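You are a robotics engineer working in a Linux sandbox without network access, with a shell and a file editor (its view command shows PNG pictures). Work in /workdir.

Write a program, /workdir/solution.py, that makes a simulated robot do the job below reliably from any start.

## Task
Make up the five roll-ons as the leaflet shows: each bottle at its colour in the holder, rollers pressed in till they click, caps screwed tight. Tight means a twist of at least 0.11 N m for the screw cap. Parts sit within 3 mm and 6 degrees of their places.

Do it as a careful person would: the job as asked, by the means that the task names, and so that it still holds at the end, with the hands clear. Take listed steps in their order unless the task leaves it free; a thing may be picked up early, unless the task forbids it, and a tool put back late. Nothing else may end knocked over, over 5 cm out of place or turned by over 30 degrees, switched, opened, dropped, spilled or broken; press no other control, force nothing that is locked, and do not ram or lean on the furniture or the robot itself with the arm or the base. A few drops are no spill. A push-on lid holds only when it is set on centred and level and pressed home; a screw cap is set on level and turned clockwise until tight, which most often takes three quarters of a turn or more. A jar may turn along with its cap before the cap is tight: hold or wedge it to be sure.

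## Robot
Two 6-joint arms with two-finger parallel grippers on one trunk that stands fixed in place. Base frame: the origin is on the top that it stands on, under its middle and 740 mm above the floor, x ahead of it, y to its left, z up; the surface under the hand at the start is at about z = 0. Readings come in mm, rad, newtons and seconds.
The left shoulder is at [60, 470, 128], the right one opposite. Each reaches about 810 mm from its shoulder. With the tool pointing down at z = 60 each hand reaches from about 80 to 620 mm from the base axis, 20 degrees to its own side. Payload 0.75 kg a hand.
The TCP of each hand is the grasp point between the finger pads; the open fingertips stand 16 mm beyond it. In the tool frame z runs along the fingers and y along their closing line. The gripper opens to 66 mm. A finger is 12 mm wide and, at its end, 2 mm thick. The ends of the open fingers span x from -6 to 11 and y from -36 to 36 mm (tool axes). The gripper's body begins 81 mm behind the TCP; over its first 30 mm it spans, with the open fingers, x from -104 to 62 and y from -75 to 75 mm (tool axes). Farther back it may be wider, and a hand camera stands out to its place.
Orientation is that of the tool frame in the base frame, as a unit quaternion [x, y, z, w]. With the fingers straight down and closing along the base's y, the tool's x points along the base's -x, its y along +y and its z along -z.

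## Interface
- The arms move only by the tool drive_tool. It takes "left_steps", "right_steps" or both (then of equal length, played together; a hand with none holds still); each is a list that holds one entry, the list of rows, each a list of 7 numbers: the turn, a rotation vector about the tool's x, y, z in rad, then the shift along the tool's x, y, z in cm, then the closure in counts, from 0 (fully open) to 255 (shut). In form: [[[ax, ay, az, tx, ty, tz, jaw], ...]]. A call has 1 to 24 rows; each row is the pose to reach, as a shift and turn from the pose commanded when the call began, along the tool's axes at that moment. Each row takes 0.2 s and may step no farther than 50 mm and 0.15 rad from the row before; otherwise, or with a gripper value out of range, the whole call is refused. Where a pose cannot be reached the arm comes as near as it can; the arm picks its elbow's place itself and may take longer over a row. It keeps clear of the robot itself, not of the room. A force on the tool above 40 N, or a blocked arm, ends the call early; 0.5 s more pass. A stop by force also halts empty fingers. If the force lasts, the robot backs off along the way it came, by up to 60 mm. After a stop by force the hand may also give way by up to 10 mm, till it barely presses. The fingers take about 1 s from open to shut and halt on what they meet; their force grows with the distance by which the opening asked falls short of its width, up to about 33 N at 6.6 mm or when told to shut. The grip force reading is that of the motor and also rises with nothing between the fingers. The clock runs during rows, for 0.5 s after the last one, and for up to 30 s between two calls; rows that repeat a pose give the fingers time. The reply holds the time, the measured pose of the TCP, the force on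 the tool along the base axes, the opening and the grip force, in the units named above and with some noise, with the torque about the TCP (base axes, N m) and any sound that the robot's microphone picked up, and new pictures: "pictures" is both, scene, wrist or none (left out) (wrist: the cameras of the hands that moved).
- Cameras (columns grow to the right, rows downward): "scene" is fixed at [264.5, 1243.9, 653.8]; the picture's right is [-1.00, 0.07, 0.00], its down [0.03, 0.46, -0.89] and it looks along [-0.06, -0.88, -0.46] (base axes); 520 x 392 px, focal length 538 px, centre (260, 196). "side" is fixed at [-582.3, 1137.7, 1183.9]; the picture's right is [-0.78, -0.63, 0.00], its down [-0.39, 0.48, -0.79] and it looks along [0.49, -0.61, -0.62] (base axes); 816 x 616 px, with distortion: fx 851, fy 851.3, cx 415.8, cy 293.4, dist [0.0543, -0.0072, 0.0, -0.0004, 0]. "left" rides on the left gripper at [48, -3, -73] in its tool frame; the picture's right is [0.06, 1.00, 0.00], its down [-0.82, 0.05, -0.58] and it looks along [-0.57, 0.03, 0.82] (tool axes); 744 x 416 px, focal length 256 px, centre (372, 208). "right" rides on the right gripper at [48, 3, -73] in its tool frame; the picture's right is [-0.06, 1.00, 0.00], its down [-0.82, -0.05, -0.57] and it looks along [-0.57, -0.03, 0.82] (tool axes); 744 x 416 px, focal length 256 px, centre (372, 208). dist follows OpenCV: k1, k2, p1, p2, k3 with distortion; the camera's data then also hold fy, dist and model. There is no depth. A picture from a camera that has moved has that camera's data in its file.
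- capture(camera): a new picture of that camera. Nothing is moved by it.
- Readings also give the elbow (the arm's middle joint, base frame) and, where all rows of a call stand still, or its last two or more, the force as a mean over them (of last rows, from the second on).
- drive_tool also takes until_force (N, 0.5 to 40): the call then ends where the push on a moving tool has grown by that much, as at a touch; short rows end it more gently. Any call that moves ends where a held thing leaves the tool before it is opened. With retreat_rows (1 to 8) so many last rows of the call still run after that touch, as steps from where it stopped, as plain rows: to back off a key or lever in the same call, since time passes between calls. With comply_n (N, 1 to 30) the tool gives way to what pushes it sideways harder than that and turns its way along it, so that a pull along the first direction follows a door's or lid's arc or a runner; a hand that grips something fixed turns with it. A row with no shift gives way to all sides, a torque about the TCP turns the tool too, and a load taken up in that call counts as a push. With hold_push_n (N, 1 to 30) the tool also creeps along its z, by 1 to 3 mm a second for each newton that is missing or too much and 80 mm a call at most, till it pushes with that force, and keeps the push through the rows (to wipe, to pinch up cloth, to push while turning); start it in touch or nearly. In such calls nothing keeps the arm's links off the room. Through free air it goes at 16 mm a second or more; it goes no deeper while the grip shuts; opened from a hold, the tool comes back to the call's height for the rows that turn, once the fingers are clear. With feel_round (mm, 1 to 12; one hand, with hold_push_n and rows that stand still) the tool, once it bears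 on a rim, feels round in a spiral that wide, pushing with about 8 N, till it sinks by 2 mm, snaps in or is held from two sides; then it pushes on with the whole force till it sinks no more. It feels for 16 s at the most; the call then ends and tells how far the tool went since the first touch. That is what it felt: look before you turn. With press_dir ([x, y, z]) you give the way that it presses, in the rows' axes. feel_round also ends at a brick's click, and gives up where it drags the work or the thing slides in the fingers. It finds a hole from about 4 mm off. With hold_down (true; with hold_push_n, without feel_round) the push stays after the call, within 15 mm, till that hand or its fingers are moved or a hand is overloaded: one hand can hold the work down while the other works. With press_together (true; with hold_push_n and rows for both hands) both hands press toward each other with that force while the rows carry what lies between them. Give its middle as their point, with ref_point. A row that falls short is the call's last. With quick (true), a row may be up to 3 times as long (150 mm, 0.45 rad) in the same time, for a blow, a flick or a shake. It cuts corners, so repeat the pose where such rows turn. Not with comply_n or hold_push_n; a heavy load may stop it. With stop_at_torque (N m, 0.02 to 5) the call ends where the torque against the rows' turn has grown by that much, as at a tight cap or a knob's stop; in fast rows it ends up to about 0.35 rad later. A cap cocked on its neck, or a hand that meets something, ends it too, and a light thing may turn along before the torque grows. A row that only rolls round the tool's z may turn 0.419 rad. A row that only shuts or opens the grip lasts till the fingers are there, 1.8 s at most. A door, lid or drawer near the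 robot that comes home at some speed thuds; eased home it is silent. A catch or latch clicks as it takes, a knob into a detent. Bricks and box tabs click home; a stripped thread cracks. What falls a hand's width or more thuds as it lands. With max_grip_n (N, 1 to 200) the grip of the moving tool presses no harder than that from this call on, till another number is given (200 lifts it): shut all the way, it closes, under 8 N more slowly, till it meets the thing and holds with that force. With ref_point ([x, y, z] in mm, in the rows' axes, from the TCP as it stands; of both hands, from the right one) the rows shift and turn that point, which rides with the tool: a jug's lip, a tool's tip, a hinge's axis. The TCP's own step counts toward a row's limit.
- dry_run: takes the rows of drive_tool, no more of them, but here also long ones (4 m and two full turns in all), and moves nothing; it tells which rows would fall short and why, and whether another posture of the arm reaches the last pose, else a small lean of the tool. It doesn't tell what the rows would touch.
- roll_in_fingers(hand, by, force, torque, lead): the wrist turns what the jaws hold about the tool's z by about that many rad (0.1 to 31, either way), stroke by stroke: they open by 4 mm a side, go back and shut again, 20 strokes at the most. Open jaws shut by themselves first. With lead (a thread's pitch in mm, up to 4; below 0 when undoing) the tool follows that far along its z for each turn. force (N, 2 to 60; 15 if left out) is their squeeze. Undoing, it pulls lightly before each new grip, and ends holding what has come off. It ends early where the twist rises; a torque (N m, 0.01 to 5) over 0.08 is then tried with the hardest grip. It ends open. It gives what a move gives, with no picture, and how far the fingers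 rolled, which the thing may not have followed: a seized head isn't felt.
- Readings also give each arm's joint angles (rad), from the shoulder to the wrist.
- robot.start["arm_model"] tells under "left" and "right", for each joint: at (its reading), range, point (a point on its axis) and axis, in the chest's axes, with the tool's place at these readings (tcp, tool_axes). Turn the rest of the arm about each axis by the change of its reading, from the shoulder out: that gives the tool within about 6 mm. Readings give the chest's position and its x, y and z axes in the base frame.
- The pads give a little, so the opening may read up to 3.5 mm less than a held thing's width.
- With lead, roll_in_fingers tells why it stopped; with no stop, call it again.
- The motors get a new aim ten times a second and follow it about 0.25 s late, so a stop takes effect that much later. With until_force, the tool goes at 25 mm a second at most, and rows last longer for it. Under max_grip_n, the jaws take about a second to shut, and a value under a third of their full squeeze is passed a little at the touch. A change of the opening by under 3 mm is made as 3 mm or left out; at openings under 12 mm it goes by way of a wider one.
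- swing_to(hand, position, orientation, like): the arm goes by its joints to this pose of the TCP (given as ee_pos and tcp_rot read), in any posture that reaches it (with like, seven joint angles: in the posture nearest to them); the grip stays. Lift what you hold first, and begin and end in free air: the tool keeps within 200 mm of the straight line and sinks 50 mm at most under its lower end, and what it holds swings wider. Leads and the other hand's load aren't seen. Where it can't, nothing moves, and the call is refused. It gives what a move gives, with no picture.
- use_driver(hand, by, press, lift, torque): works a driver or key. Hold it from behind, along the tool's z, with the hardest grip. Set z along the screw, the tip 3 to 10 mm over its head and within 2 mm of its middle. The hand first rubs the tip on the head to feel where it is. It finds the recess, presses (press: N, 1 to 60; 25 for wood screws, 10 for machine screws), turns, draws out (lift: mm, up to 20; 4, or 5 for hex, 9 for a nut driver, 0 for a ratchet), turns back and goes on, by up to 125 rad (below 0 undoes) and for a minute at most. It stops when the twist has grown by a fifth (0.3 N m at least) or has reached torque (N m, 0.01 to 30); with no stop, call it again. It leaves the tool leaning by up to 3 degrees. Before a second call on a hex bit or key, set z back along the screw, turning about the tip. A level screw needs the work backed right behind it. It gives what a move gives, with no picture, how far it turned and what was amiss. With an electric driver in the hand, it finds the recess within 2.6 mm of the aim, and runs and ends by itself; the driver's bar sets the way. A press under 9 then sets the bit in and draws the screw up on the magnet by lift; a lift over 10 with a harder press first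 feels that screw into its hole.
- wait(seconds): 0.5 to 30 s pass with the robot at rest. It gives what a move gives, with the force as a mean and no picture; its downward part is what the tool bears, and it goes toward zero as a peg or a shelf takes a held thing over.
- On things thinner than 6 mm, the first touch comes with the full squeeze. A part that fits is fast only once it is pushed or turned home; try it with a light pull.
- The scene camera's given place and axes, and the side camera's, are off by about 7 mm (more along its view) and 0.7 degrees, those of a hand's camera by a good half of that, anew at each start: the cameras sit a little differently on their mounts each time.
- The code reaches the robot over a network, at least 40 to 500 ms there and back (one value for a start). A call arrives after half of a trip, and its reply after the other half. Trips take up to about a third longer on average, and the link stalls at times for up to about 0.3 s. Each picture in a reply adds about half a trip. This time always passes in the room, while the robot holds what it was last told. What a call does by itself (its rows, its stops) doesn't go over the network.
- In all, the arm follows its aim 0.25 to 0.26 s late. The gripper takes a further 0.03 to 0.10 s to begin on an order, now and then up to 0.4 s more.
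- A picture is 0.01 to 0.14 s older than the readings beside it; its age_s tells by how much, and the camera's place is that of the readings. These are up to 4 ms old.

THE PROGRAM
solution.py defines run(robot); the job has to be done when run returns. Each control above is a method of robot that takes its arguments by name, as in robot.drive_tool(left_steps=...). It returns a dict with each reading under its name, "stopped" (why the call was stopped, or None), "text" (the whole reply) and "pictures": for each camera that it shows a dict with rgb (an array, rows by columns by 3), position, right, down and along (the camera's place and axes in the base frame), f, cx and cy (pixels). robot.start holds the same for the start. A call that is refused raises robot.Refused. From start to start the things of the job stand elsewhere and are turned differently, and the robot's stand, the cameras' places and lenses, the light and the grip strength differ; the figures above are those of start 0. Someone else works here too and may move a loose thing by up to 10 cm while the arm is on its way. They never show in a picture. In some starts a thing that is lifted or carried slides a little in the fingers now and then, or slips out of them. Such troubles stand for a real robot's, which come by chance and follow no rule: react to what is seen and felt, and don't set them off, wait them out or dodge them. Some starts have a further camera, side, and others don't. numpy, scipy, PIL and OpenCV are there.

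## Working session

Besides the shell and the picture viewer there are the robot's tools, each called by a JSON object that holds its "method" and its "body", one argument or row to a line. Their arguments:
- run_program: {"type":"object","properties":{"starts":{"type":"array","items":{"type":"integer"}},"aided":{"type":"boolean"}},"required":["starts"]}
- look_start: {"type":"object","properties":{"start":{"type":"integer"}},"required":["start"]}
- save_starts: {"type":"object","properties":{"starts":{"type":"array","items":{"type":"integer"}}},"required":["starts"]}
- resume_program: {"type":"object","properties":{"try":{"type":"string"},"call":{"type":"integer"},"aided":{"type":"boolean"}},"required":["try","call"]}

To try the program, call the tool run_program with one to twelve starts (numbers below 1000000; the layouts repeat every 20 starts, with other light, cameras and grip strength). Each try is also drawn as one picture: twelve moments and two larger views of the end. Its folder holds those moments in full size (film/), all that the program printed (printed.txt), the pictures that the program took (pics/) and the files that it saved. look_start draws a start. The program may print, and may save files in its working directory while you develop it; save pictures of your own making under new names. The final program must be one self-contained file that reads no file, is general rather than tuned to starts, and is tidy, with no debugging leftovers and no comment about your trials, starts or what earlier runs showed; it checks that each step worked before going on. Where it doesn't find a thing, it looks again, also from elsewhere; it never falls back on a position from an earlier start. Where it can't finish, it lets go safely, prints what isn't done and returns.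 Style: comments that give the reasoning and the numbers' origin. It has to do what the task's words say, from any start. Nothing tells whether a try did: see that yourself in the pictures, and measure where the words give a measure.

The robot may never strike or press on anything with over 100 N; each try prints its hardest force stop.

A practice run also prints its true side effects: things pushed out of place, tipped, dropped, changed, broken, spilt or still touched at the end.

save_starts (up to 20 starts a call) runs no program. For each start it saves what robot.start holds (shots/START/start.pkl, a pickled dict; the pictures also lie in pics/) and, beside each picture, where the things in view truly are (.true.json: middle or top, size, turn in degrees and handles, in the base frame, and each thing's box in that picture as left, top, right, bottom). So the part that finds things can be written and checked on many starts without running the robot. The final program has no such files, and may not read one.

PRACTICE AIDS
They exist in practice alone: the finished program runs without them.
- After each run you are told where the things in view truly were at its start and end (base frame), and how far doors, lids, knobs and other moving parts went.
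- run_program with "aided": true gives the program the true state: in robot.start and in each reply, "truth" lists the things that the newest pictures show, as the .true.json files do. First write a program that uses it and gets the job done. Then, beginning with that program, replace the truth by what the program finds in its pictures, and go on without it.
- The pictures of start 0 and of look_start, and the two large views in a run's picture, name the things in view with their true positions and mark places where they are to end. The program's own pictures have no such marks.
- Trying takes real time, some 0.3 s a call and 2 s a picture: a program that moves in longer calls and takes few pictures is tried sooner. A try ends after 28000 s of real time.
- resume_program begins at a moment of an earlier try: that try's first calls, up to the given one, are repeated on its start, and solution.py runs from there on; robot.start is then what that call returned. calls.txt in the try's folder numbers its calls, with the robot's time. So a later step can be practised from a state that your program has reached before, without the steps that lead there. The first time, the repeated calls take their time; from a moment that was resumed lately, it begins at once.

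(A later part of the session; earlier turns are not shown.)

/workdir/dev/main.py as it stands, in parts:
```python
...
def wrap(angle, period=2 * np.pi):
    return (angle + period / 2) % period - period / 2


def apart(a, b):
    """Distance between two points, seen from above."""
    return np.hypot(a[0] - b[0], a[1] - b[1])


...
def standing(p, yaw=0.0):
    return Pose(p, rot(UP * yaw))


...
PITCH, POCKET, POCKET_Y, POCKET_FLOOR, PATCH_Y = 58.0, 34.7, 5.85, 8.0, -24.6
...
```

```bash
cd /workdir; T=runs/038_start235/trace.txt; awk '/ add\(roller,3\)/{f=1} / add\(roller,2\)/{f=0} f' $T | grep -v "spot(\|see_held" | cut -c1-230
```

```text
 283 add(roller,3)
 283  grip_for(L,roller,3) -> [-0.12 4.03]
 283  grip_for(R,roller,3) -> [-0.33 2.46]
 283  search(roller,3)
 287  search -> <231.0 -205.5 11.1 y-0 s0.78 n36>
 290  bare_place(R,roller) -> <210.0 -30.0 0.0 y90>
 290  take(R,roller,3,<231.0 -205.5 11.1 y-0 s0.78 n36>,-0.00)
 294   grab(R,roller,<233.9 -204.0 11.7 y-0 s0.91 n58>,-0.00,1.57)
 302    close_on(R,roller,<233.3 -204.1 11.3 y-0 s0.87 n75>) -> gap 17.5 held <1.6 0.0 28.5 y180>
 302   grab -> None
 302  take -> None
 302  set_down(R,<210.0 -30.0 0.0 y90>)
 307      ~ ['until_force'] <209.2 -30.3 30.5 y-90> F[-2.  -5.  -0.7] gap17.5 stopped in row 7 (right hand): the force on the tool changed by as much as was asked; the comma  q5 -0.34
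 308   let_go(R) -> <208.9 -30.6 31.6 y-90> F[-2.1 -5.7 -0.1] gap32.7  
 309  set_down -> <208.9 -32.0 0.0 y90>
 309  take(L,roller,3,<208.9 -32.0 0.0 y90>,-0.12)
 314   grab(L,roller,<211.9 -33.1 0.2 y0 s0.86 n63>,-0.12,-2.62)
 328    close_on(L,roller,<211.8 -32.0 -1.0 y0 s0.92 n73>) -> gap 17.5 held <1.4 0.0 24.4 y180>
 328   grab -> None
 328  take -> None
 328  offer(L,3,4.03)
 331   see_base(roller,3,<155.2 120.0 8.0 y141>) -> <156.5 118.8 8.1 y142 s0.93 n68>
 333   see_base(roller,3,<156.5 118.8 8.1 y142 s0.93 n68>) -> <156.6 119.7 7.9 y142 s0.89 n68>
 335   see_base(roller,3,<156.6 119.7 7.9 y142 s0.89 n68>) -> <156.8 119.6 8.9 y143 s0.93 n56>
 336  offer -> [<156.8 119.6 8.9 y143 s0.93 n56> 4.03]
 339  lower(L,<156.8 119.6 8.9 y143 s0.93 n56>,4.03) -> True foot [ 2.  -0.8 63.7] <156.9 122.6 96.9 y51> F[ 0.7 -0.8  2. ] gap17.5  
 340  press(L,16) -> <157.1 119.6 95.6 y51> F[-0.2  1.4 18.9] gap17.5  
 341  press(L,23) -> <157.1 119.4 95.6 y51> F[-1.5  4.9 26.3] gap17.5  
 342  press(L,30) -> <157.1 119.1 95.6 y51> F[-2.1  8.4 33.7] gap17.8  
 342  !! add Trouble('the roller did not click')
 342 clear_hands()
 345  let_go(L) -> <156.6 124.1 96.4 y51> F[-0.3  0.3  1.1] gap32.7  
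 350  find_holder_again(L) -> <203.9 87.9 0.0 y141>
 350 clear_hands -> None
 350 add(roller,3)
 350  grab(L,roller,<155.2 120.0 72.5 y141>,-0.12,4.03,3)
 358   close_on(L,roller,<155.9 120.2 70.7 y141 s0.85 n74>) -> gap 17.5 held <3.2 0.0 29.3 y-180>
 358  grab -> None
 359      ~ ['hold_push_n', 'press_dir'] <156.4 115.8 98.9 y51> F[-1.8  6.5 17.4] gap17.8  ['snap'] q5 -1.00
 359  press(L,16) -> <156.4 115.8 98.9 y51> F[-1.8  6.5 17.4] gap17.8  ['snap']
 361   let_go(L) -> <156.0 117.8 98.6 y51> F[-0.3  0.   0.6] gap32.7  ['snap']
 364  inspect(L,roller,3,-0.12,4.03) -> <154.8 121.3 7.4 y141 s0.90 n118> yaw 0.6 
 364 add -> None
```

```bash
cd /workdir; T=runs/038_start235/trace.txt; awk '/ add\(cap,3\)/{f=1} / add\(cap,2\)/{f=0} f' $T | grep -v "spot(\|see_held" | cut -c1-200 | tail -60
```

```text
 647   grab(R,cap,<293.7 -208.6 3.4 y-0 s0.87 n104>,-0.00,1.57)
 654    close_on(R,cap,<292.2 -208.5 2.6 y0 s0.88 n153>) -> gap 28.1 held <1.0 0.0 28.6 y180>
 654   grab -> None
 654  take -> None
 654  set_down(R,<225.0 -45.0 0.0 y90>)
 661   let_go(R) -> <226.6 -46.2 27.8 y-91> F[-0.7 -0.5  0.1] gap42.9  ['snap']
 662  set_down -> <228.1 -44.7 -0.0 y90>
 662  take(L,cap,3,<228.1 -44.7 -0.0 y90>,-0.12)
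 667   grab(L,cap,<230.8 -48.4 0.1 y0 s0.96 n128>,-0.12,-1.57)
 674    close_on(L,cap,<230.9 -47.3 -0.6 y0 s0.95 n177>) -> gap 28.1 held <5.7 0.0 29.6 y-180>
 674   grab -> None
 674  take -> None
 674  offer(L,3,4.03)
 677   see_base(cap,3,<155.2 120.0 8.0 y141>) -> <155.9 119.3 8.1 y142 s0.90 n97>
 679   see_base(cap,3,<155.9 119.3 8.1 y142 s0.90 n97>) -> <155.5 120.2 8.4 y142 s0.94 n76>
 681   see_base(cap,3,<155.5 120.2 8.4 y142 s0.94 n76>) -> <155.7 120.6 8.9 y142 s0.73 n48>
 682  offer -> [<155.7 120.6 8.9 y142 s0.73 n48> 4.03]
 687  lower(L,<155.7 120.6 8.9 y142 s0.73 n48>,4.03) -> True foot [ 0.5 -1.2 65.8] <155.7 121.4 103.7 y51> F[-0.3 -2.5  2. ] gap28.1  
 687  screw(L,3,<155.7 120.6 8.9 y142 s0.73 n48>,-0.12)
 688      ~ ['stop_at_torque', 'hold_push_n', 'press_dir'] <155.4 121.8 103.0 y-35> F[-2.   4.3  4.5] gap28.1   q5 -2.48
 690   let_go(L) -> <154.7 122.4 102.5 y-36> F[-0.8  2.8 -0.5] gap42.9  
 693   close_on(L,cap,<155.8 120.7 75.6 y0>) -> gap 27.4 held <1.5 0.0 27.0 y180>
 694      ~ ['stop_at_torque', 'hold_push_n', 'press_dir'] <156.8 119.4 101.6 y-35> F[-1.8  5.1  7.1] gap27.4   q5 -2.46
 696   let_go(L) -> <156.5 121.1 102.1 y-35> F[-0.8  0.4 -0.2] gap42.6  
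 699   close_on(L,cap,<155.8 120.7 74.9 y0>) -> gap 27.4 held <1.4 0.0 27.3 y180>
 700      ~ ['stop_at_torque', 'hold_push_n', 'press_dir'] <157.2 119.8 101.2 y-26> F[-0.3  2.5  5.7] gap27.4   q5 -2.33
 702   let_go(L) -> <157.1 122.1 101.4 y-27> F[0.1 2.2 0.3] gap42.2  
 707   close_on(L,cap,<155.8 120.7 74.3 y0>) -> gap 27.7 held <2.7 0.0 29.3 y-180>
 708      ~ ['stop_at_torque', 'hold_push_n', 'press_dir'] <157.3 118.5 102.8 y-33> F[-1.6  6.1  5.4] gap27.7   q5 -2.43
 710   let_go(L) -> <158.0 119.4 103.0 y-33> F[-1.   3.6 -0.8] gap42.6  
 713   close_on(L,cap,<155.8 120.7 73.6 y0>) -> gap 28.1 held <2.1 0.0 27.9 y-180>
 714      ~ ['stop_at_torque', 'hold_push_n', 'press_dir'] <156.5 119.3 100.6 y-32> F[-1.5  5.2  5. ] gap28.1   q5 -2.42
 716   let_go(L) -> <155.9 120.2 100.7 y-32> F[-1.6  4.5 -0.3] gap42.9  
 719   close_on(L,cap,<155.8 120.7 72.9 y0>) -> gap 27.4 held <1.5 0.0 27.9 y-180>
 720      ~ ['stop_at_torque', 'hold_push_n', 'press_dir'] <157.0 119.0 99.5 y-31> F[-0.8  3.9  6. ] gap27.1   q5 -2.40
 722   let_go(L) -> <156.4 120.8 99.9 y-31> F[-0.9  1.5  0.3] gap42.2  
 725   close_on(L,cap,<155.8 120.7 72.3 y0>) -> gap 27.7 held <1.6 0.0 28.2 y-180>
 726      ~ ['stop_at_torque', 'hold_push_n', 'press_dir'] <157.3 119.2 99.6 y-30> F[-1.1  5.   4.9] gap27.7   q5 -2.39
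 728   let_go(L) -> <156.5 120.0 100.1 y-30> F[-0.9  3.5 -0.2] gap42.6  
 732   close_on(L,cap,<155.8 120.7 71.6 y0>) -> gap 27.7 held <1.1 0.0 28.0 y-180>
 733      ~ ['stop_at_torque', 'hold_push_n', 'press_dir'] <158.1 118.6 98.5 y-29> F[-0.4  4.5  5.6] gap27.7   q5 -2.38
 735   let_go(L) -> <156.2 119.6 98.8 y-30> F[-0.6  4.3 -1.5] gap42.9  
 738   close_on(L,cap,<155.8 120.7 70.9 y0>) -> gap 28.1 held <1.6 0.0 27.9 y-180>
 739      ~ ['stop_at_torque', 'hold_push_n', 'press_dir'] <157.0 119.2 97.9 y-28> F[-0.8  3.7  6. ] gap28.1   q5 -2.35
 741   let_go(L) -> <155.9 120.8 98.4 y-28> F[-0.6  3.3  0.2] gap42.9  
 744   close_on(L,cap,<155.7 120.7 70.3 y0>) -> gap 28.1 held <2.1 0.0 28.1 y-180>
 745      ~ ['stop_at_torque', 'hold_push_n', 'press_dir'] <156.7 119.3 97.2 y-27> F[-0.4  3.8  4.6] gap28.1   q5 -2.35
 747   let_go(L) -> <156.0 120.3 97.6 y-28> F[-0.2  3.5 -0.5] gap42.9  
 750   close_on(L,cap,<155.7 120.7 69.7 y0>) -> gap 28.1 held <2.8 0.0 28.1 y180>
 751      ~ ['stop_at_torque', 'hold_push_n', 'press_dir'] <156.2 119.0 96.5 y-26> F[-0.2  5.7  4.4] gap28.1   q5 -2.32
 753   let_go(L) -> <155.7 119.0 96.2 y-26> F[ 0.  1. -1.] gap42.9  
 756   close_on(L,cap,<155.7 120.7 69.0 y0>) -> gap 27.7 held <1.9 0.0 27.8 y180>
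 757      ~ ['stop_at_torque', 'hold_push_n', 'press_dir'] <157.3 120.5 96.3 y24> F[ 0.5 -3.1  2. ] gap27.7 stopped in row 7 (left hand): the torque grew by the amount asked; the commanded pose is now
 758   let_go(L) -> <157.5 119.8 96.2 y24> F[ 0.8 -2.4  0.6] gap42.9  
 763   close_on(L,cap,<155.7 120.7 68.9 y0>) -> gap 27.1 held <1.4 0.0 28.2 y-180>
 764      ~ ['stop_at_torque', 'hold_push_n', 'press_dir'] <157.2 121.5 97.0 y60> F[ 1.  -1.9  2.5] gap27.4 stopped in row 3 (left hand): the torque grew by the amount asked; the commanded pose is now
 765  screw -> turned 19.2
 766   let_go(L) -> <155.0 122.2 97.1 y62> F[ 1.7 -5.4 -0.3] gap42.2  
 769  inspect(L,cap,3,-0.12,4.03) -> <154.9 119.6 7.1 y142 s0.87 n191> yaw 1.4 
 769 add -> None
```

```bash
cd /workdir; cmp solution.py dev/main_037.py && echo "solution.py is the self-contained 037 file"; grep -n "open(\|import " solution.py
```

```text
solution.py is the self-contained 037 file
9:import copy
10:import itertools
12:import cv2
13:import numpy as np
14:from scipy.spatial.transform import Rotation
```

{"method": "run_program", "body": {
  "starts": [220,223,226,227,232,233,234,237,239,228,255,221]
}}

```text
start 220: the program ran to its end; ended at 2073 s after 1102 calls; force stops 0; side effects: none; picture: runs/039_start220/film.png
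truly, at the start (base frame, mm): capping holder middle [218.0, 138.0, 16.0], turned -29.0 degrees; red scent bottle middle [330.0, 419.0, 40.0], turned -74.0 degrees; yellow scent bottle middle [312.0, 480.0, 40.0], turned -74.0 degrees; green scent bottle middle [278.0, 370.0, 40.0], turned -74.0 degrees; blue scent bottle middle [348.0, 357.0, 40.0], turned -74.0 degrees; purple scent bottle middle [260.0, 431.0, 40.0], turned -74.0 degrees; ball roller middle [256.0, -82.0, 24.0], turned -96.0 degrees; screw cap middle [318.0, -88.0, 21.0], turned -96.0 degrees; ball roller middle [251.0, -130.0, 24.0], turned -96.0 degrees; screw cap middle [313.0, -136.0, 21.0], turned -96.0 degrees; ball roller middle [246.0, -178.0, 24.0], turned -96.0 degrees; screw cap middle [308.0, -184.0, 21.0], turned -96.0 degrees; ball roller middle [242.0, -225.0, 24.0], turned -96.0 degrees; screw cap middle [303.0, -232.0, 21.0], turned -96.0 degrees; ball roller middle [237.0, -273.0, 24.0], turned -96.0 degrees; screw cap middle [299.0, -279.0, 21.0], turned -96.0 degrees
truly, at the end (base frame, mm): capping holder middle [218.0, 139.0, 16.0], turned -29.0 degrees; red scent bottle middle [119.0, 201.0, 44.0], turned 59.0 degrees; yellow scent bottle middle [170.0, 173.0, 44.0], turned -117.0 degrees; green scent bottle middle [221.0, 145.0, 44.0], turned -117.0 degrees; blue scent bottle middle [271.0, 117.0, 44.0], turned -118.0 degrees; purple scent bottle middle [323.0, 88.0, 44.0], turned -118.0 degrees; ball roller middle [323.0, 88.0, 84.0], turned -129.0 degrees; screw cap middle [170.0, 173.0, 85.0], turned -135.0 degrees; ball roller middle [271.0, 117.0, 84.0], turned -123.0 degrees; screw cap middle [119.0, 201.0, 85.0], turned 37.0 degrees; ball roller middle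 [170.0, 173.0, 84.0], turned -127.0 degrees; screw cap middle [271.0, 117.0, 85.0], turned -122.0 degrees; ball roller middle [221.0, 145.0, 84.0], turned -123.0 degrees; screw cap middle [323.0, 88.0, 85.0], turned -125.0 degrees; ball roller middle [119.0, 201.0, 84.0], turned 36.0 degrees; screw cap middle [221.0, 145.0, 85.0], turned -122.0 degrees
red cap: the cap can not be gripped where it stands
All five roll-ons are made up.

start 223: the program ran to its end; ended at 1658 s after 925 calls; force stops 0; side effects: none; picture: runs/039_start223/film.png
truly, at the start (base frame, mm): capping holder middle [319.0, -4.0, 16.0], turned -74.0 degrees; red scent bottle middle [356.0, 313.0, 40.0], turned -84.0 degrees; yellow scent bottle middle [349.0, 377.0, 40.0], turned -84.0 degrees; green scent bottle middle [295.0, 275.0, 40.0], turned -84.0 degrees; blue scent bottle middle [362.0, 250.0, 40.0], turned -84.0 degrees; purple scent bottle middle [289.0, 338.0, 40.0], turned -84.0 degrees; ball roller middle [337.0, -216.0, 24.0], turned -93.0 degrees; screw cap middle [399.0, -220.0, 21.0], turned -93.0 degrees; ball roller middle [335.0, -264.0, 24.0], turned -93.0 degrees; screw cap middle [397.0, -268.0, 21.0], turned -93.0 degrees; ball roller middle [332.0, -312.0, 24.0], turned -93.0 degrees; screw cap middle [394.0, -316.0, 21.0], turned -93.0 degrees; ball roller middle [330.0, -360.0, 24.0], turned -93.0 degrees; screw cap middle [392.0, -364.0, 21.0], turned -93.0 degrees; ball roller middle [327.0, -408.0, 24.0], turned -93.0 degrees; screw cap middle [389.0, -412.0, 21.0], turned -93.0 degrees
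truly, at the end (base frame, mm): capping holder middle [319.0, -4.0, 16.0], turned -74.0 degrees; red scent bottle middle [293.0, 110.0, 44.0], turned -161.0 degrees; yellow scent bottle middle [309.0, 54.0, 44.0], turned -161.0 degrees; green scent bottle middle [324.0, -3.0, 44.0], turned -166.0 degrees; blue scent bottle middle [340.0, -59.0, 44.0], turned -165.0 degrees; purple scent bottle middle [357.0, -113.0, 44.0], turned -165.0 degrees; ball roller middle [340.0, -59.0, 84.0], turned -169.0 degrees; screw cap middle [309.0, 54.0, 85.0], turned -174.0 degrees; ball roller middle [324.0, -3.0, 84.0], turned -172.0 degrees; screw cap middle [293.0, 110.0, 85.0], turned 179.0 degrees; ball roller middle [357.0, -113.0, 84.0], turned -172.0 degrees; screw cap middle [357.0, -113.0, 85.0], turned -172.0 degrees; ball roller middle [293.0, 110.0, 84.0], turned -166.0 degrees; screw cap middle [340.0, -59.0, 85.0], turned -168.0 degrees; ball roller middle [309.0, 54.0, 84.0], turned -172.0 degrees; screw cap middle [324.0, -3.0, 85.0], turned 176.0 degrees
All five roll-ons are made up.

start 226: the program ran to its end; ended at 1494 s after 930 calls; force stops 0; side effects: none; picture: runs/039_start226/film.png
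truly, at the start (base frame, mm): capping holder middle [270.0, 27.0, 16.0], turned -97.0 degrees; red scent bottle middle [379.0, 341.0, 40.0], turned -94.0 degrees; yellow scent bottle middle [383.0, 404.0, 40.0], turned -94.0 degrees; green scent bottle middle [313.0, 313.0, 40.0], turned -94.0 degrees; blue scent bottle middle [374.0, 277.0, 40.0], turned -94.0 degrees; purple scent bottle middle [317.0, 377.0, 40.0], turned -94.0 degrees; ball roller middle [303.0, -209.0, 24.0], turned -97.0 degrees; screw cap middle [365.0, -216.0, 21.0], turned -97.0 degrees; ball roller middle [298.0, -257.0, 24.0], turned -97.0 degrees; screw cap middle [359.0, -264.0, 21.0], turned -97.0 degrees; ball roller middle [292.0, -304.0, 24.0], turned -97.0 degrees; screw cap middle [354.0, -312.0, 21.0], turned -97.0 degrees; ball roller middle [286.0, -352.0, 24.0], turned -97.0 degrees; screw cap middle [348.0, -359.0, 21.0], turned -97.0 degrees; ball roller middle [281.0, -400.0, 24.0], turned -97.0 degrees; screw cap middle [342.0, -407.0, 21.0], turned -97.0 degrees
truly, at the end (base frame, mm): capping holder middle [270.0, 27.0, 16.0], turned -97.0 degrees; red scent bottle middle [289.0, 142.0, 44.0], turned 176.0 degrees; yellow scent bottle middle [283.0, 85.0, 44.0], turned 175.0 degrees; green scent bottle middle [275.0, 26.0, 44.0], turned 175.0 degrees; blue scent bottle middle [269.0, -31.0, 44.0], turned 177.0 degrees; purple scent bottle middle [262.0, -89.0, 44.0], turned 176.0 degrees; ball roller middle [289.0, 142.0, 84.0], turned 93.0 degrees; screw cap middle [283.0, 85.0, 85.0], turned -19.0 degrees; ball roller middle [283.0, 85.0, 84.0], turned -17.0 degrees; screw cap middle [275.0, 26.0, 85.0], turned 169.0 degrees; ball roller middle [262.0, -89.0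, 84.0], turned 170.0 degrees; screw cap middle [269.0, -31.0, 85.0], turned 171.0 degrees; ball roller middle [269.0, -31.0, 84.0], turned 170.0 degrees; screw cap middle [289.0, 142.0, 85.0], turned -56.0 degrees; ball roller middle [275.0, 26.0, 84.0], turned 169.0 degrees; screw cap middle [262.0, -89.0, 85.0], turned 170.0 degrees
yellow roller: the roller is no longer there
All five roll-ons are made up.

start 227: the program ran to its end; ended at 1709 s after 965 calls; force stops 0; side effects: none; picture: runs/039_start227/film.png
truly, at the start (base frame, mm): capping holder middle [237.0, 106.0, 16.0], turned -86.0 degrees; red scent bottle middle [316.0, 433.0, 40.0], turned -69.0 degrees; yellow scent bottle middle [293.0, 492.0, 40.0], turned -69.0 degrees; green scent bottle middle [269.0, 380.0, 40.0], turned -69.0 degrees; blue scent bottle middle [340.0, 373.0, 40.0], turned -69.0 degrees; purple scent bottle middle [245.0, 439.0, 40.0], turned -69.0 degrees; ball roller middle [296.0, -107.0, 24.0], turned -95.0 degrees; screw cap middle [358.0, -113.0, 21.0], turned -95.0 degrees; ball roller middle [292.0, -155.0, 24.0], turned -95.0 degrees; screw cap middle [354.0, -161.0, 21.0], turned -95.0 degrees; ball roller middle [288.0, -203.0, 24.0], turned -95.0 degrees; screw cap middle [350.0, -208.0, 21.0], turned -95.0 degrees; ball roller middle [284.0, -251.0, 24.0], turned -95.0 degrees; screw cap middle [346.0, -256.0, 21.0], turned -95.0 degrees; ball roller middle [280.0, -299.0, 24.0], turned -95.0 degrees; screw cap middle [342.0, -304.0, 21.0], turned -95.0 degrees
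truly, at the end (base frame, mm): capping holder middle [237.0, 106.0, 16.0], turned -86.0 degrees; red scent bottle middle [234.0, 222.0, 44.0], turned -175.0 degrees; yellow scent bottle middle [238.0, 164.0, 44.0], turned -174.0 degrees; green scent bottle middle [242.0, 107.0, 44.0], turned -173.0 degrees; blue scent bottle middle [248.0, 48.0, 44.0], turned -177.0 degrees; purple scent bottle middle [251.0, -10.0, 44.0], turned -174.0 degrees; ball roller middle [251.0, -10.0, 84.0], turned -179.0 degrees; screw cap middle [251.0, -10.0, 85.0], turned -177.0 degrees; ball roller middle [248.0, 48.0, 84.0], turned 178.0 degrees; screw cap middle [238.0, 164.0, 85.0], turned -57.0 degrees; ball roller middle [242.0, 107.0, 84.0], turned 179.0 degrees; screw cap middle [248.0, 48.0, 85.0], turned 167.0 degrees; ball roller middle [238.0, 164.0, 84.0], turned -179.0 degrees; screw cap middle [234.0, 222.0, 85.0], turned -75.0 degrees; ball roller middle [234.0, 222.0, 84.0], turned 179.0 degrees; screw cap middle [242.0, 107.0, 85.0], turned -41.0 degrees
All five roll-ons are made up.

start 232: the program ran to its end; ended at 1688 s after 1027 calls; force stops 0; side effects: none; picture: runs/039_start232/film.png
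truly, at the start (base frame, mm): capping holder middle [304.0, 41.0, 16.0], turned 18.0 degrees; red scent bottle middle [348.0, 378.0, 40.0], turned -57.0 degrees; yellow scent bottle middle [313.0, 432.0, 40.0], turned -57.0 degrees; green scent bottle middle [312.0, 316.0, 40.0], turned -57.0 degrees; blue scent bottle middle [383.0, 324.0, 40.0], turned -57.0 degrees; purple scent bottle middle [277.0, 370.0, 40.0], turned -57.0 degrees; ball roller middle [346.0, -154.0, 24.0], turned -100.0 degrees; screw cap middle [407.0, -164.0, 21.0], turned -100.0 degrees; ball roller middle [338.0, -201.0, 24.0], turned -100.0 degrees; screw cap middle [399.0, -211.0, 21.0], turned -100.0 degrees; ball roller middle [330.0, -248.0, 24.0], turned -100.0 degrees; screw cap middle [391.0, -259.0, 21.0], turned -100.0 degrees; ball roller middle [322.0, -296.0, 24.0], turned -100.0 degrees; screw cap middle [383.0, -306.0, 21.0], turned -100.0 degrees; ball roller middle [314.0, -343.0, 24.0], turned -100.0 degrees; screw cap middle [375.0, -353.0, 21.0], turned -100.0 degrees
truly, at the end (base frame, mm): capping holder middle [304.0, 41.0, 16.0], turned 18.0 degrees; red scent bottle middle [193.0, 11.0, 44.0], turned 109.0 degrees; yellow scent bottle middle [247.0, 29.0, 44.0], turned 111.0 degrees; green scent bottle middle [303.0, 47.0, 44.0], turned 110.0 degrees; blue scent bottle middle [358.0, 65.0, 44.0], turned -69.0 degrees; purple scent bottle middle [413.0, 83.0, 44.0], turned -69.0 degrees; ball roller middle [413.0, 83.0, 84.0], turned -81.0 degrees; screw cap middle [413.0, 83.0, 85.0], turned -84.0 degrees; ball roller middle [358.0, 65.0, 84.0], turned -80.0 degrees; screw cap middle [303.0, 47.0, 85.0], turned 102.0 degrees; ball roller middle [303.0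, 47.0, 84.0], turned 99.0 degrees; screw cap middle [247.0, 29.0, 85.0], turned -79.0 degrees; ball roller middle [247.0, 29.0, 84.0], turned -79.0 degrees; screw cap middle [193.0, 11.0, 85.0], turned -84.0 degrees; ball roller middle [193.0, 11.0, 84.0], turned -82.0 degrees; screw cap middle [358.0, 65.0, 85.0], turned -82.0 degrees
red bottle: the bottle did not go in
All five roll-ons are made up.

start 233: the program ran to its end; ended at 1805 s after 989 calls; force stops 0; side effects: none; picture: runs/039_start233/film.png
truly, at the start (base frame, mm): capping holder middle [272.0, 44.0, 16.0], turned 36.0 degrees; red scent bottle middle [349.0, 376.0, 40.0], turned -116.0 degrees; yellow scent bottle middle [377.0, 434.0, 40.0], turned -116.0 degrees; green scent bottle middle [277.0, 375.0, 40.0], turned -116.0 degrees; blue scent bottle middle [321.0, 319.0, 40.0], turned -116.0 degrees; purple scent bottle middle [305.0, 433.0, 40.0], turned -116.0 degrees; ball roller middle [285.0, -141.0, 24.0], turned -89.0 degrees; screw cap middle [347.0, -141.0, 21.0], turned -89.0 degrees; ball roller middle [285.0, -189.0, 24.0], turned -89.0 degrees; screw cap middle [347.0, -189.0, 21.0], turned -89.0 degrees; ball roller middle [286.0, -237.0, 24.0], turned -89.0 degrees; screw cap middle [348.0, -237.0, 21.0], turned -89.0 degrees; ball roller middle [286.0, -285.0, 24.0], turned -89.0 degrees; screw cap middle [348.0, -285.0, 21.0], turned -89.0 degrees; ball roller middle [287.0, -333.0, 24.0], turned -89.0 degrees; screw cap middle [349.0, -333.0, 21.0], turned -89.0 degrees
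truly, at the end (base frame, mm): capping holder middle [272.0, 44.0, 16.0], turned 36.0 degrees; red scent bottle middle [175.0, -19.0, 44.0], turned -56.0 degrees; yellow scent bottle middle [222.0, 14.0, 44.0], turned -53.0 degrees; green scent bottle middle [268.0, 49.0, 44.0], turned 128.0 degrees; blue scent bottle middle [315.0, 84.0, 44.0], turned 127.0 degrees; purple scent bottle middle [362.0, 117.0, 44.0], turned 125.0 degrees; ball roller middle [362.0, 117.0, 84.0], turned -55.0 degrees; screw cap middle [315.0, 84.0, 85.0], turned 111.0 degrees; ball roller middle [268.0, 49.0, 84.0], turned -53.0 degrees; screw cap middle [222.0, 14.0, 85.0], turned -38.0 degrees; ball roller middle [315.0, 84.0, 84.0], turned 127.0 degrees; screw cap middle [268.0, 49.0, 85.0], turned -52.0 degrees; ball roller middle [222.0, 14.0, 84.0], turned -54.0 degrees; screw cap middle [175.0, -19.0, 85.0], turned 5.0 degrees; ball roller middle [175.0, -19.0, 84.0], turned -41.0 degrees; screw cap middle [362.0, 117.0, 85.0], turned 109.0 degrees
purple roller: the roller can not be gripped where it stands
All five roll-ons are made up.

start 234: the program ran to its end; ended at 1691 s after 1033 calls; force stops 0; side effects: none; picture: runs/039_start234/film.png
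truly, at the start (base frame, mm): capping holder middle [260.0, 91.0, 16.0], turned 32.0 degrees; red scent bottle middle [378.0, 361.0, 40.0], turned -63.0 degrees; yellow scent bottle middle [350.0, 418.0, 40.0], turned -63.0 degrees; green scent bottle middle [335.0, 303.0, 40.0], turned -63.0 degrees; blue scent bottle middle [407.0, 303.0, 40.0], turned -63.0 degrees; purple scent bottle middle [307.0, 361.0, 40.0], turned -63.0 degrees; ball roller middle [324.0, -122.0, 24.0], turned -96.0 degrees; screw cap middle [385.0, -128.0, 21.0], turned -96.0 degrees; ball roller middle [319.0, -170.0, 24.0], turned -96.0 degrees; screw cap middle [381.0, -176.0, 21.0], turned -96.0 degrees; ball roller middle [314.0, -217.0, 24.0], turned -96.0 degrees; screw cap middle [376.0, -224.0, 21.0], turned -96.0 degrees; ball roller middle [309.0, -265.0, 24.0], turned -96.0 degrees; screw cap middle [371.0, -271.0, 21.0], turned -96.0 degrees; ball roller middle [304.0, -313.0, 24.0], turned -96.0 degrees; screw cap middle [366.0, -319.0, 21.0], turned -96.0 degrees
truly, at the end (base frame, mm): capping holder middle [260.0, 91.0, 16.0], turned 32.0 degrees; red scent bottle middle [159.0, 35.0, 44.0], turned 34.0 degrees; yellow scent bottle middle [208.0, 65.0, 44.0], turned 126.0 degrees; green scent bottle middle [257.0, 96.0, 44.0], turned 125.0 degrees; blue scent bottle middle [306.0, 127.0, 44.0], turned 124.0 degrees; purple scent bottle middle [356.0, 158.0, 44.0], turned 121.0 degrees; ball roller middle [356.0, 158.0, 84.0], turned 114.0 degrees; screw cap middle [306.0, 128.0, 85.0], turned -63.0 degrees; ball roller middle [257.0, 96.0, 84.0], turned 118.0 degrees; screw cap middle [208.0, 65.0, 85.0], turned -62.0 degrees; ball roller middle [306.0, 128.0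, 84.0], turned -63.0 degrees; screw cap middle [159.0, 35.0, 85.0], turned 57.0 degrees; ball roller middle [208.0, 65.0, 84.0], turned -62.0 degrees; screw cap middle [257.0, 96.0, 85.0], turned 119.0 degrees; ball roller middle [159.0, 35.0, 84.0], turned 10.0 degrees; screw cap middle [356.0, 158.0, 85.0], turned -65.0 degrees
All five roll-ons are made up.

start 237: the program ran to its end; ended at 1748 s after 1007 calls; force stops 0; side effects: none; picture: runs/039_start237/film.png
truly, at the start (base frame, mm): capping holder middle [243.0, 112.0, 16.0], turned -76.0 degrees; red scent bottle middle [314.0, 448.0, 40.0], turned -76.0 degrees; yellow scent bottle middle [299.0, 511.0, 40.0], turned -76.0 degrees; green scent bottle middle [260.0, 402.0, 40.0], turned -76.0 degrees; blue scent bottle middle [329.0, 386.0, 40.0], turned -76.0 degrees; purple scent bottle middle [245.0, 465.0, 40.0], turned -76.0 degrees; ball roller middle [284.0, -112.0, 24.0], turned -97.0 degrees; screw cap middle [346.0, -120.0, 21.0], turned -97.0 degrees; ball roller middle [278.0, -160.0, 24.0], turned -97.0 degrees; screw cap middle [340.0, -167.0, 21.0], turned -97.0 degrees; ball roller middle [272.0, -207.0, 24.0], turned -97.0 degrees; screw cap middle [334.0, -215.0, 21.0], turned -97.0 degrees; ball roller middle [266.0, -255.0, 24.0], turned -97.0 degrees; screw cap middle [328.0, -263.0, 21.0], turned -97.0 degrees; ball roller middle [260.0, -303.0, 24.0], turned -97.0 degrees; screw cap middle [322.0, -310.0, 21.0], turned -97.0 degrees
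truly, at the end (base frame, mm): capping holder middle [243.0, 112.0, 16.0], turned -76.0 degrees; red scent bottle middle [221.0, 227.0, 44.0], turned -163.0 degrees; yellow scent bottle middle [236.0, 171.0, 44.0], turned -164.0 degrees; green scent bottle middle [249.0, 115.0, 44.0], turned -164.0 degrees; blue scent bottle middle [263.0, 57.0, 44.0], turned -163.0 degrees; purple scent bottle middle [278.0, 1.0, 44.0], turned -168.0 degrees; ball roller middle [277.0, 1.0, 84.0], turned -176.0 degrees; screw cap middle [263.0, 57.0, 85.0], turned 171.0 degrees; ball roller middle [236.0, 171.0, 84.0], turned -6.0 degrees; screw cap middle [236.0, 171.0, 85.0], turned 173.0 degrees; ball roller middle [263.0, 57.0, 84.0], turned -5.0 degrees; screw cap middle [277.0, 1.0, 85.0], turned -176.0 degrees; ball roller middle [249.0, 115.0, 84.0], turned -7.0 degrees; screw cap middle [221.0, 227.0, 85.0], turned 171.0 degrees; ball roller middle [221.0, 227.0, 84.0], turned 84.0 degrees; screw cap middle [249.0, 115.0, 85.0], turned 174.0 degrees
red roller: the roller can not be gripped where it stands
All five roll-ons are made up.

start 239: the program ran to its end; ended at 1645 s after 984 calls; force stops 0; side effects: none; picture: runs/039_start239/film.png
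truly, at the start (base frame, mm): capping holder middle [248.0, 110.0, 16.0], turned -85.0 degrees; red scent bottle middle [325.0, 432.0, 40.0], turned -64.0 degrees; yellow scent bottle middle [298.0, 490.0, 40.0], turned -64.0 degrees; green scent bottle middle [281.0, 376.0, 40.0], turned -64.0 degrees; blue scent bottle middle [353.0, 374.0, 40.0], turned -64.0 degrees; purple scent bottle middle [254.0, 433.0, 40.0], turned -64.0 degrees; ball roller middle [263.0, -119.0, 24.0], turned -93.0 degrees; screw cap middle [325.0, -122.0, 21.0], turned -93.0 degrees; ball roller middle [261.0, -167.0, 24.0], turned -93.0 degrees; screw cap middle [323.0, -170.0, 21.0], turned -93.0 degrees; ball roller middle [258.0, -215.0, 24.0], turned -93.0 degrees; screw cap middle [320.0, -218.0, 21.0], turned -93.0 degrees; ball roller middle [255.0, -263.0, 24.0], turned -93.0 degrees; screw cap middle [317.0, -266.0, 21.0], turned -93.0 degrees; ball roller middle [253.0, -311.0, 24.0], turned -93.0 degrees; screw cap middle [315.0, -314.0, 21.0], turned -93.0 degrees
truly, at the end (base frame, mm): capping holder middle [248.0, 110.0, 16.0], turned -85.0 degrees; red scent bottle middle [244.0, 226.0, 44.0], turned -173.0 degrees; yellow scent bottle middle [249.0, 169.0, 44.0], turned -174.0 degrees; green scent bottle middle [254.0, 111.0, 44.0], turned -174.0 degrees; blue scent bottle middle [259.0, 53.0, 44.0], turned -174.0 degrees; purple scent bottle middle [263.0, -6.0, 44.0], turned -174.0 degrees; ball roller middle [263.0, -6.0, 84.0], turned -178.0 degrees; screw cap middle [244.0, 226.0, 85.0], turned 32.0 degrees; ball roller middle [259.0, 53.0, 84.0], turned -178.0 degrees; screw cap middle [254.0, 111.0, 85.0], turned 19.0 degrees; ball roller middle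 [249.0, 169.0, 84.0], turned -177.0 degrees; screw cap middle [259.0, 53.0, 85.0], turned -99.0 degrees; ball roller middle [254.0, 111.0, 84.0], turned -176.0 degrees; screw cap middle [263.0, -6.0, 85.0], turned -176.0 degrees; ball roller middle [244.0, 226.0, 84.0], turned -178.0 degrees; screw cap middle [249.0, 169.0, 85.0], turned 35.0 degrees
blue bottle: the bottle does not sit as it should
All five roll-ons are made up.

start 228: the program ran to its end; ended at 2057 s after 1163 calls; force stops 0; side effects: none; picture: runs/039_start228/film.png
truly, at the start (base frame, mm): capping holder middle [202.0, 67.0, 16.0], turned 48.0 degrees; red scent bottle middle [305.0, 347.0, 40.0], turned -96.0 degrees; yellow scent bottle middle [311.0, 410.0, 40.0], turned -96.0 degrees; green scent bottle middle [238.0, 321.0, 40.0], turned -96.0 degrees; blue scent bottle middle [299.0, 283.0, 40.0], turned -96.0 degrees; purple scent bottle middle [244.0, 385.0, 40.0], turned -96.0 degrees; ball roller middle [219.0, -137.0, 24.0], turned -93.0 degrees; screw cap middle [281.0, -140.0, 21.0], turned -93.0 degrees; ball roller middle [217.0, -185.0, 24.0], turned -93.0 degrees; screw cap middle [279.0, -188.0, 21.0], turned -93.0 degrees; ball roller middle [214.0, -233.0, 24.0], turned -93.0 degrees; screw cap middle [276.0, -236.0, 21.0], turned -93.0 degrees; ball roller middle [212.0, -280.0, 24.0], turned -93.0 degrees; screw cap middle [274.0, -284.0, 21.0], turned -93.0 degrees; ball roller middle [209.0, -328.0, 24.0], turned -93.0 degrees; screw cap middle [271.0, -332.0, 21.0], turned -93.0 degrees
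truly, at the end (base frame, mm): capping holder middle [202.0, 66.0, 16.0], turned 48.0 degrees; red scent bottle middle [120.0, -17.0, 44.0], turned -43.0 degrees; yellow scent bottle middle [158.0, 27.0, 44.0], turned 48.0 degrees; green scent bottle middle [197.0, 71.0, 44.0], turned -40.0 degrees; blue scent bottle middle [236.0, 113.0, 44.0], turned -40.0 degrees; purple scent bottle middle [275.0, 157.0, 44.0], turned 142.0 degrees; ball roller middle [275.0, 157.0, 84.0], turned 136.0 degrees; screw cap middle [158.0, 27.0, 85.0], turned 47.0 degrees; ball roller middle [120.0, -17.0, 84.0], turned -31.0 degrees; screw cap middle [120.0, -17.0, 85.0], turned 15.0 degrees; ball roller middle [158.0, 27.0, 84.0], turned -1.0 degrees; screw cap middle [236.0, 113.0, 85.0], turned 152.0 degrees; ball roller middle [197.0, 71.0, 84.0], turned -42.0 degrees; screw cap middle [197.0, 71.0, 85.0], turned 161.0 degrees; ball roller middle [236.0, 113.0, 84.0], turned -65.0 degrees; screw cap middle [275.0, 157.0, 85.0], turned 157.0 degrees
red bottle: the bottle slipped in the fingers
blue roller: the roller is no longer there
blue cap: the cap slipped in the fingers
All five roll-ons are made up.

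start 255: the program ran to its end; ended at 1823 s after 1026 calls; force stops 0; side effects: none; picture: runs/039_start255/film.png
truly, at the start (base frame, mm): capping holder middle [206.0, 90.0, 16.0], turned 140.0 degrees; red scent bottle middle [314.0, 402.0, 40.0], turned -91.0 degrees; yellow scent bottle middle [315.0, 466.0, 40.0], turned -91.0 degrees; green scent bottle middle [250.0, 371.0, 40.0], turned -91.0 degrees; blue scent bottle middle [313.0, 338.0, 40.0], turned -91.0 degrees; purple scent bottle middle [251.0, 435.0, 40.0], turned -91.0 degrees; ball roller middle [236.0, -107.0, 24.0], turned -90.0 degrees; screw cap middle [298.0, -107.0, 21.0], turned -90.0 degrees; ball roller middle [236.0, -155.0, 24.0], turned -90.0 degrees; screw cap middle [298.0, -155.0, 21.0], turned -90.0 degrees; ball roller middle [236.0, -203.0, 24.0], turned -90.0 degrees; screw cap middle [298.0, -203.0, 21.0], turned -90.0 degrees; ball roller middle [235.0, -251.0, 24.0], turned -90.0 degrees; screw cap middle [297.0, -251.0, 21.0], turned -90.0 degrees; ball roller middle [235.0, -299.0, 24.0], turned -90.0 degrees; screw cap middle [297.0, -299.0, 21.0], turned -90.0 degrees
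truly, at the end (base frame, mm): capping holder middle [206.0, 90.0, 16.0], turned 140.0 degrees; red scent bottle middle [292.0, 12.0, 44.0], turned 49.0 degrees; yellow scent bottle middle [246.0, 48.0, 44.0], turned 53.0 degrees; green scent bottle middle [201.0, 86.0, 44.0], turned 48.0 degrees; blue scent bottle middle [157.0, 123.0, 44.0], turned 50.0 degrees; purple scent bottle middle [113.0, 160.0, 44.0], turned 48.0 degrees; ball roller middle [292.0, 12.0, 84.0], turned -130.0 degrees; screw cap middle [113.0, 160.0, 85.0], turned -133.0 degrees; ball roller middle [157.0, 123.0, 84.0], turned 5.0 degrees; screw cap middle [246.0, 48.0, 85.0], turned 47.0 degrees; ball roller middle [246.0, 48.0, 84.0], turned 54.0 degrees; screw cap middle [202.0, 86.0, 85.0], turned -133.0 degrees; ball roller middle [202.0, 86.0, 84.0], turned 48.0 degrees; screw cap middle [292.0, 12.0, 85.0], turned -131.0 degrees; ball roller middle [113.0, 160.0, 84.0], turned 9.0 degrees; screw cap middle [157.0, 123.0, 85.0], turned -68.0 degrees
All five roll-ons are made up.

start 221: the program ran to its end; ended at 2183 s after 1074 calls; force stops 0; side effects: none; picture: runs/039_start221/film.png
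truly, at the start (base frame, mm): capping holder middle [246.0, 142.0, 16.0], turned -166.0 degrees; red scent bottle middle [333.0, 411.0, 40.0], turned -76.0 degrees; yellow scent bottle middle [317.0, 473.0, 40.0], turned -76.0 degrees; green scent bottle middle [278.0, 365.0, 40.0], turned -76.0 degrees; blue scent bottle middle [348.0, 349.0, 40.0], turned -76.0 degrees; purple scent bottle middle [263.0, 427.0, 40.0], turned -76.0 degrees; ball roller middle [250.0, -119.0, 24.0], turned -79.0 degrees; screw cap middle [311.0, -107.0, 21.0], turned -79.0 degrees; ball roller middle [259.0, -166.0, 24.0], turned -79.0 degrees; screw cap middle [320.0, -154.0, 21.0], turned -79.0 degrees; ball roller middle [268.0, -213.0, 24.0], turned -79.0 degrees; screw cap middle [329.0, -201.0, 21.0], turned -79.0 degrees; ball roller middle [277.0, -260.0, 24.0], turned -79.0 degrees; screw cap middle [338.0, -248.0, 21.0], turned -79.0 degrees; ball roller middle [286.0, -307.0, 24.0], turned -79.0 degrees; screw cap middle [347.0, -295.0, 21.0], turned -79.0 degrees
truly, at the end (base frame, mm): capping holder middle [246.0, 143.0, 16.0], turned -166.0 degrees; red scent bottle middle [359.0, 165.0, 44.0], turned 102.0 degrees; yellow scent bottle middle [303.0, 151.0, 44.0], turned 103.0 degrees; green scent bottle middle [247.0, 137.0, 44.0], turned 106.0 degrees; blue scent bottle middle [190.0, 123.0, 44.0], turned 105.0 degrees; purple scent bottle middle [134.0, 109.0, 44.0], turned 11.0 degrees; ball roller middle [359.0, 165.0, 84.0], turned 114.0 degrees; screw cap middle [359.0, 165.0, 85.0], turned 115.0 degrees; ball roller middle [247.0, 137.0, 84.0], turned 118.0 degrees; screw cap middle [190.0, 123.0, 85.0], turned 115.0 degrees; ball roller middle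 [303.0, 151.0, 84.0], turned 114.0 degrees; screw cap middle [303.0, 151.0, 85.0], turned 112.0 degrees; ball roller middle [190.0, 123.0, 84.0], turned 115.0 degrees; screw cap middle [247.0, 137.0, 85.0], turned 118.0 degrees; ball roller middle [134.0, 109.0, 84.0], turned 68.0 degrees; screw cap middle [134.0, 109.0, 85.0], turned 82.0 degrees
All five roll-ons are made up.
```

```bash
cd /workdir/dev; cat > n7.py <<'E'
from main import *
END={220:((218,139,-29),(119,201,59),(170,173,-117),(221,145,-117),(271,117,-118),(323,88,-118)),
223:((319,-4,-74),(293,110,-161),(309,54,-161),(324,-3,-166),(340,-59,-165),(357,-113,-165)),
226:((270,27,-97),(289,142,176),(283,85,175),(275,26,175),(269,-31,177),(262,-89,176)),
227:((237,106,-86),(234,222,-175),(238,164,-174),(242,107,-173),(248,48,-177),(251,-10,-174)),
232:((304,41,18),(193,11,109),(247,29,111),(303,47,110),(358,65,-69),(413,83,-69)),
233:((272,44,36),(175,-19,-56),(222,14,-53),(268,49,128),(315,84,127),(362,117,125)),
234:((260,91,32),(159,35,34),(208,65,126),(257,96,125),(306,127,124),(356,158,121)),
237:((243,112,-76),(221,227,-163),(236,171,-164),(249,115,-164),(263,57,-163),(278,1,-168)),
239:((248,110,-85),(244,226,-173),(249,169,-174),(254,111,-174),(259,53,-174),(263,-6,-174)),
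228:((202,66,48),(120,-17,-43),(158,27,48),(197,71,-40),(236,113,-40),(275,157,142)),
255:((206,90,140),(292,12,49),(246,48,53),(201,86,48),(157,123,50),(113,160,48)),
221:((246,143,-166),(359,165,102),(303,151,103),(247,137,106),(190,123,105),(134,109,11))}
for s,(h,*b) in END.items():
    H=standing([*h[:2],0],np.radians(h[2]))
    print(s,'off mm',[round(float(apart(H([(k-2)*PITCH,POCKET_Y,0]),p)),1) for k,p in enumerate(b)],'skew',[int(wrap(p[2]-h[2],90)) for p in b])
E
python n7.py; cd ..; cmp solution.py runs/039_start228/solution.py && cmp solution.py runs/037_start215/solution.py && echo "same file in both batches"; awk 'length>120' solution.py | wc -l; grep -n -i "trial\|start [0-9]\|DEV\|debug\|layout" solution.py; ls runs/039_start228/pics | wc -l; ls runs/039_start228/pics | tail -4
```

```text
220 off mm [0.7, 0.8, 0.9, 1.2, 0.7] skew [-2, 2, 2, 1, 1]
223 off mm [0.9, 0.7, 0.9, 1.1, 1.0] skew [3, 3, -2, -1, -1]
226 off mm [1.1, 1.2, 0.9, 0.4, 0.4] skew [3, 2, 2, 4, 3]
227 off mm [0.8, 0.8, 1.0, 1.2, 0.7] skew [1, 2, 3, -1, 2]
232 off mm [1.2, 0.4, 0.9, 0.8, 0.8] skew [1, 3, 2, 3, 3]
233 off mm [0.5, 0.7, 0.6, 1.3, 0.4] skew [-2, 1, 2, 1, -1]
234 off mm [0.7, 0.4, 0.1, 0.3, 0.9] skew [2, 4, 3, 2, -1]
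237 off mm [1.1, 1.9, 1.6, 0.3, 1.3] skew [3, 2, 2, 3, -2]
239 off mm [0.3, 0.7, 0.5, 0.3, 1.3] skew [2, 1, 1, 1, 1]
228 off mm [0.7, 0.9, 1.3, 0.5, 0.9] skew [-1, 0, 2, 2, 4]
255 off mm [1.4, 0.7, 1.3, 0.8, 0.4] skew [-1, 3, -2, 0, -2]
221 off mm [1.0, 0.8, 0.5, 1.2, 0.9] skew [-2, -1, 2, 1, -3]
same file in both batches
0
462:        def miss(trial):
463:            return np.sum(view.project(trial(points)) * normal, axis=1) - target
907:        if np.linalg.norm(misses(x)[:-15].reshape(-1, 6), axis=1).max() > 10:  # in standard deviations
352
940_left.json
940_left.png
942_left.json
942_left.png
```

View /workdir/runs/039_start228/film.png

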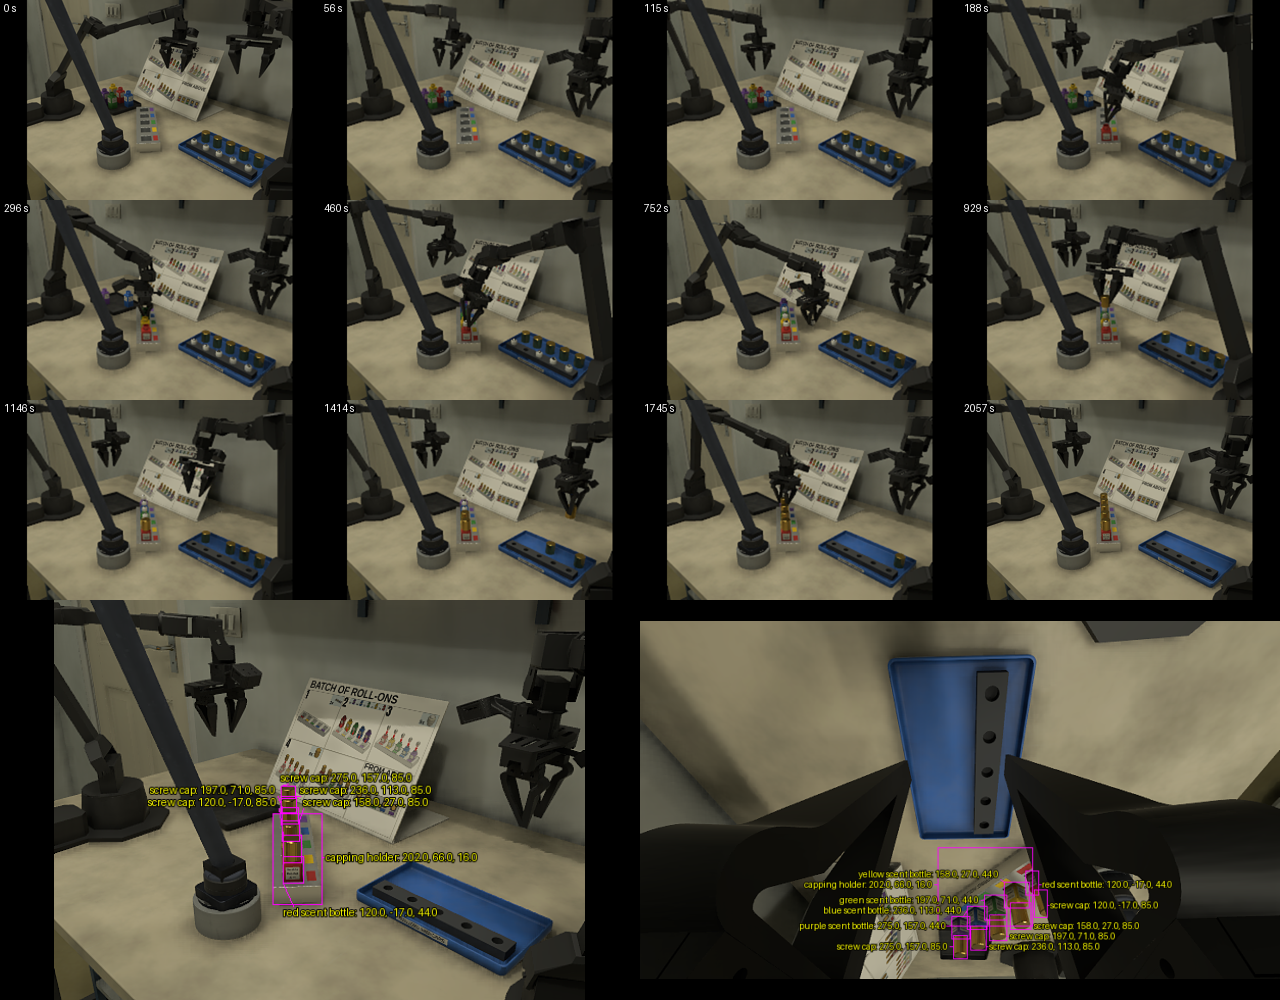

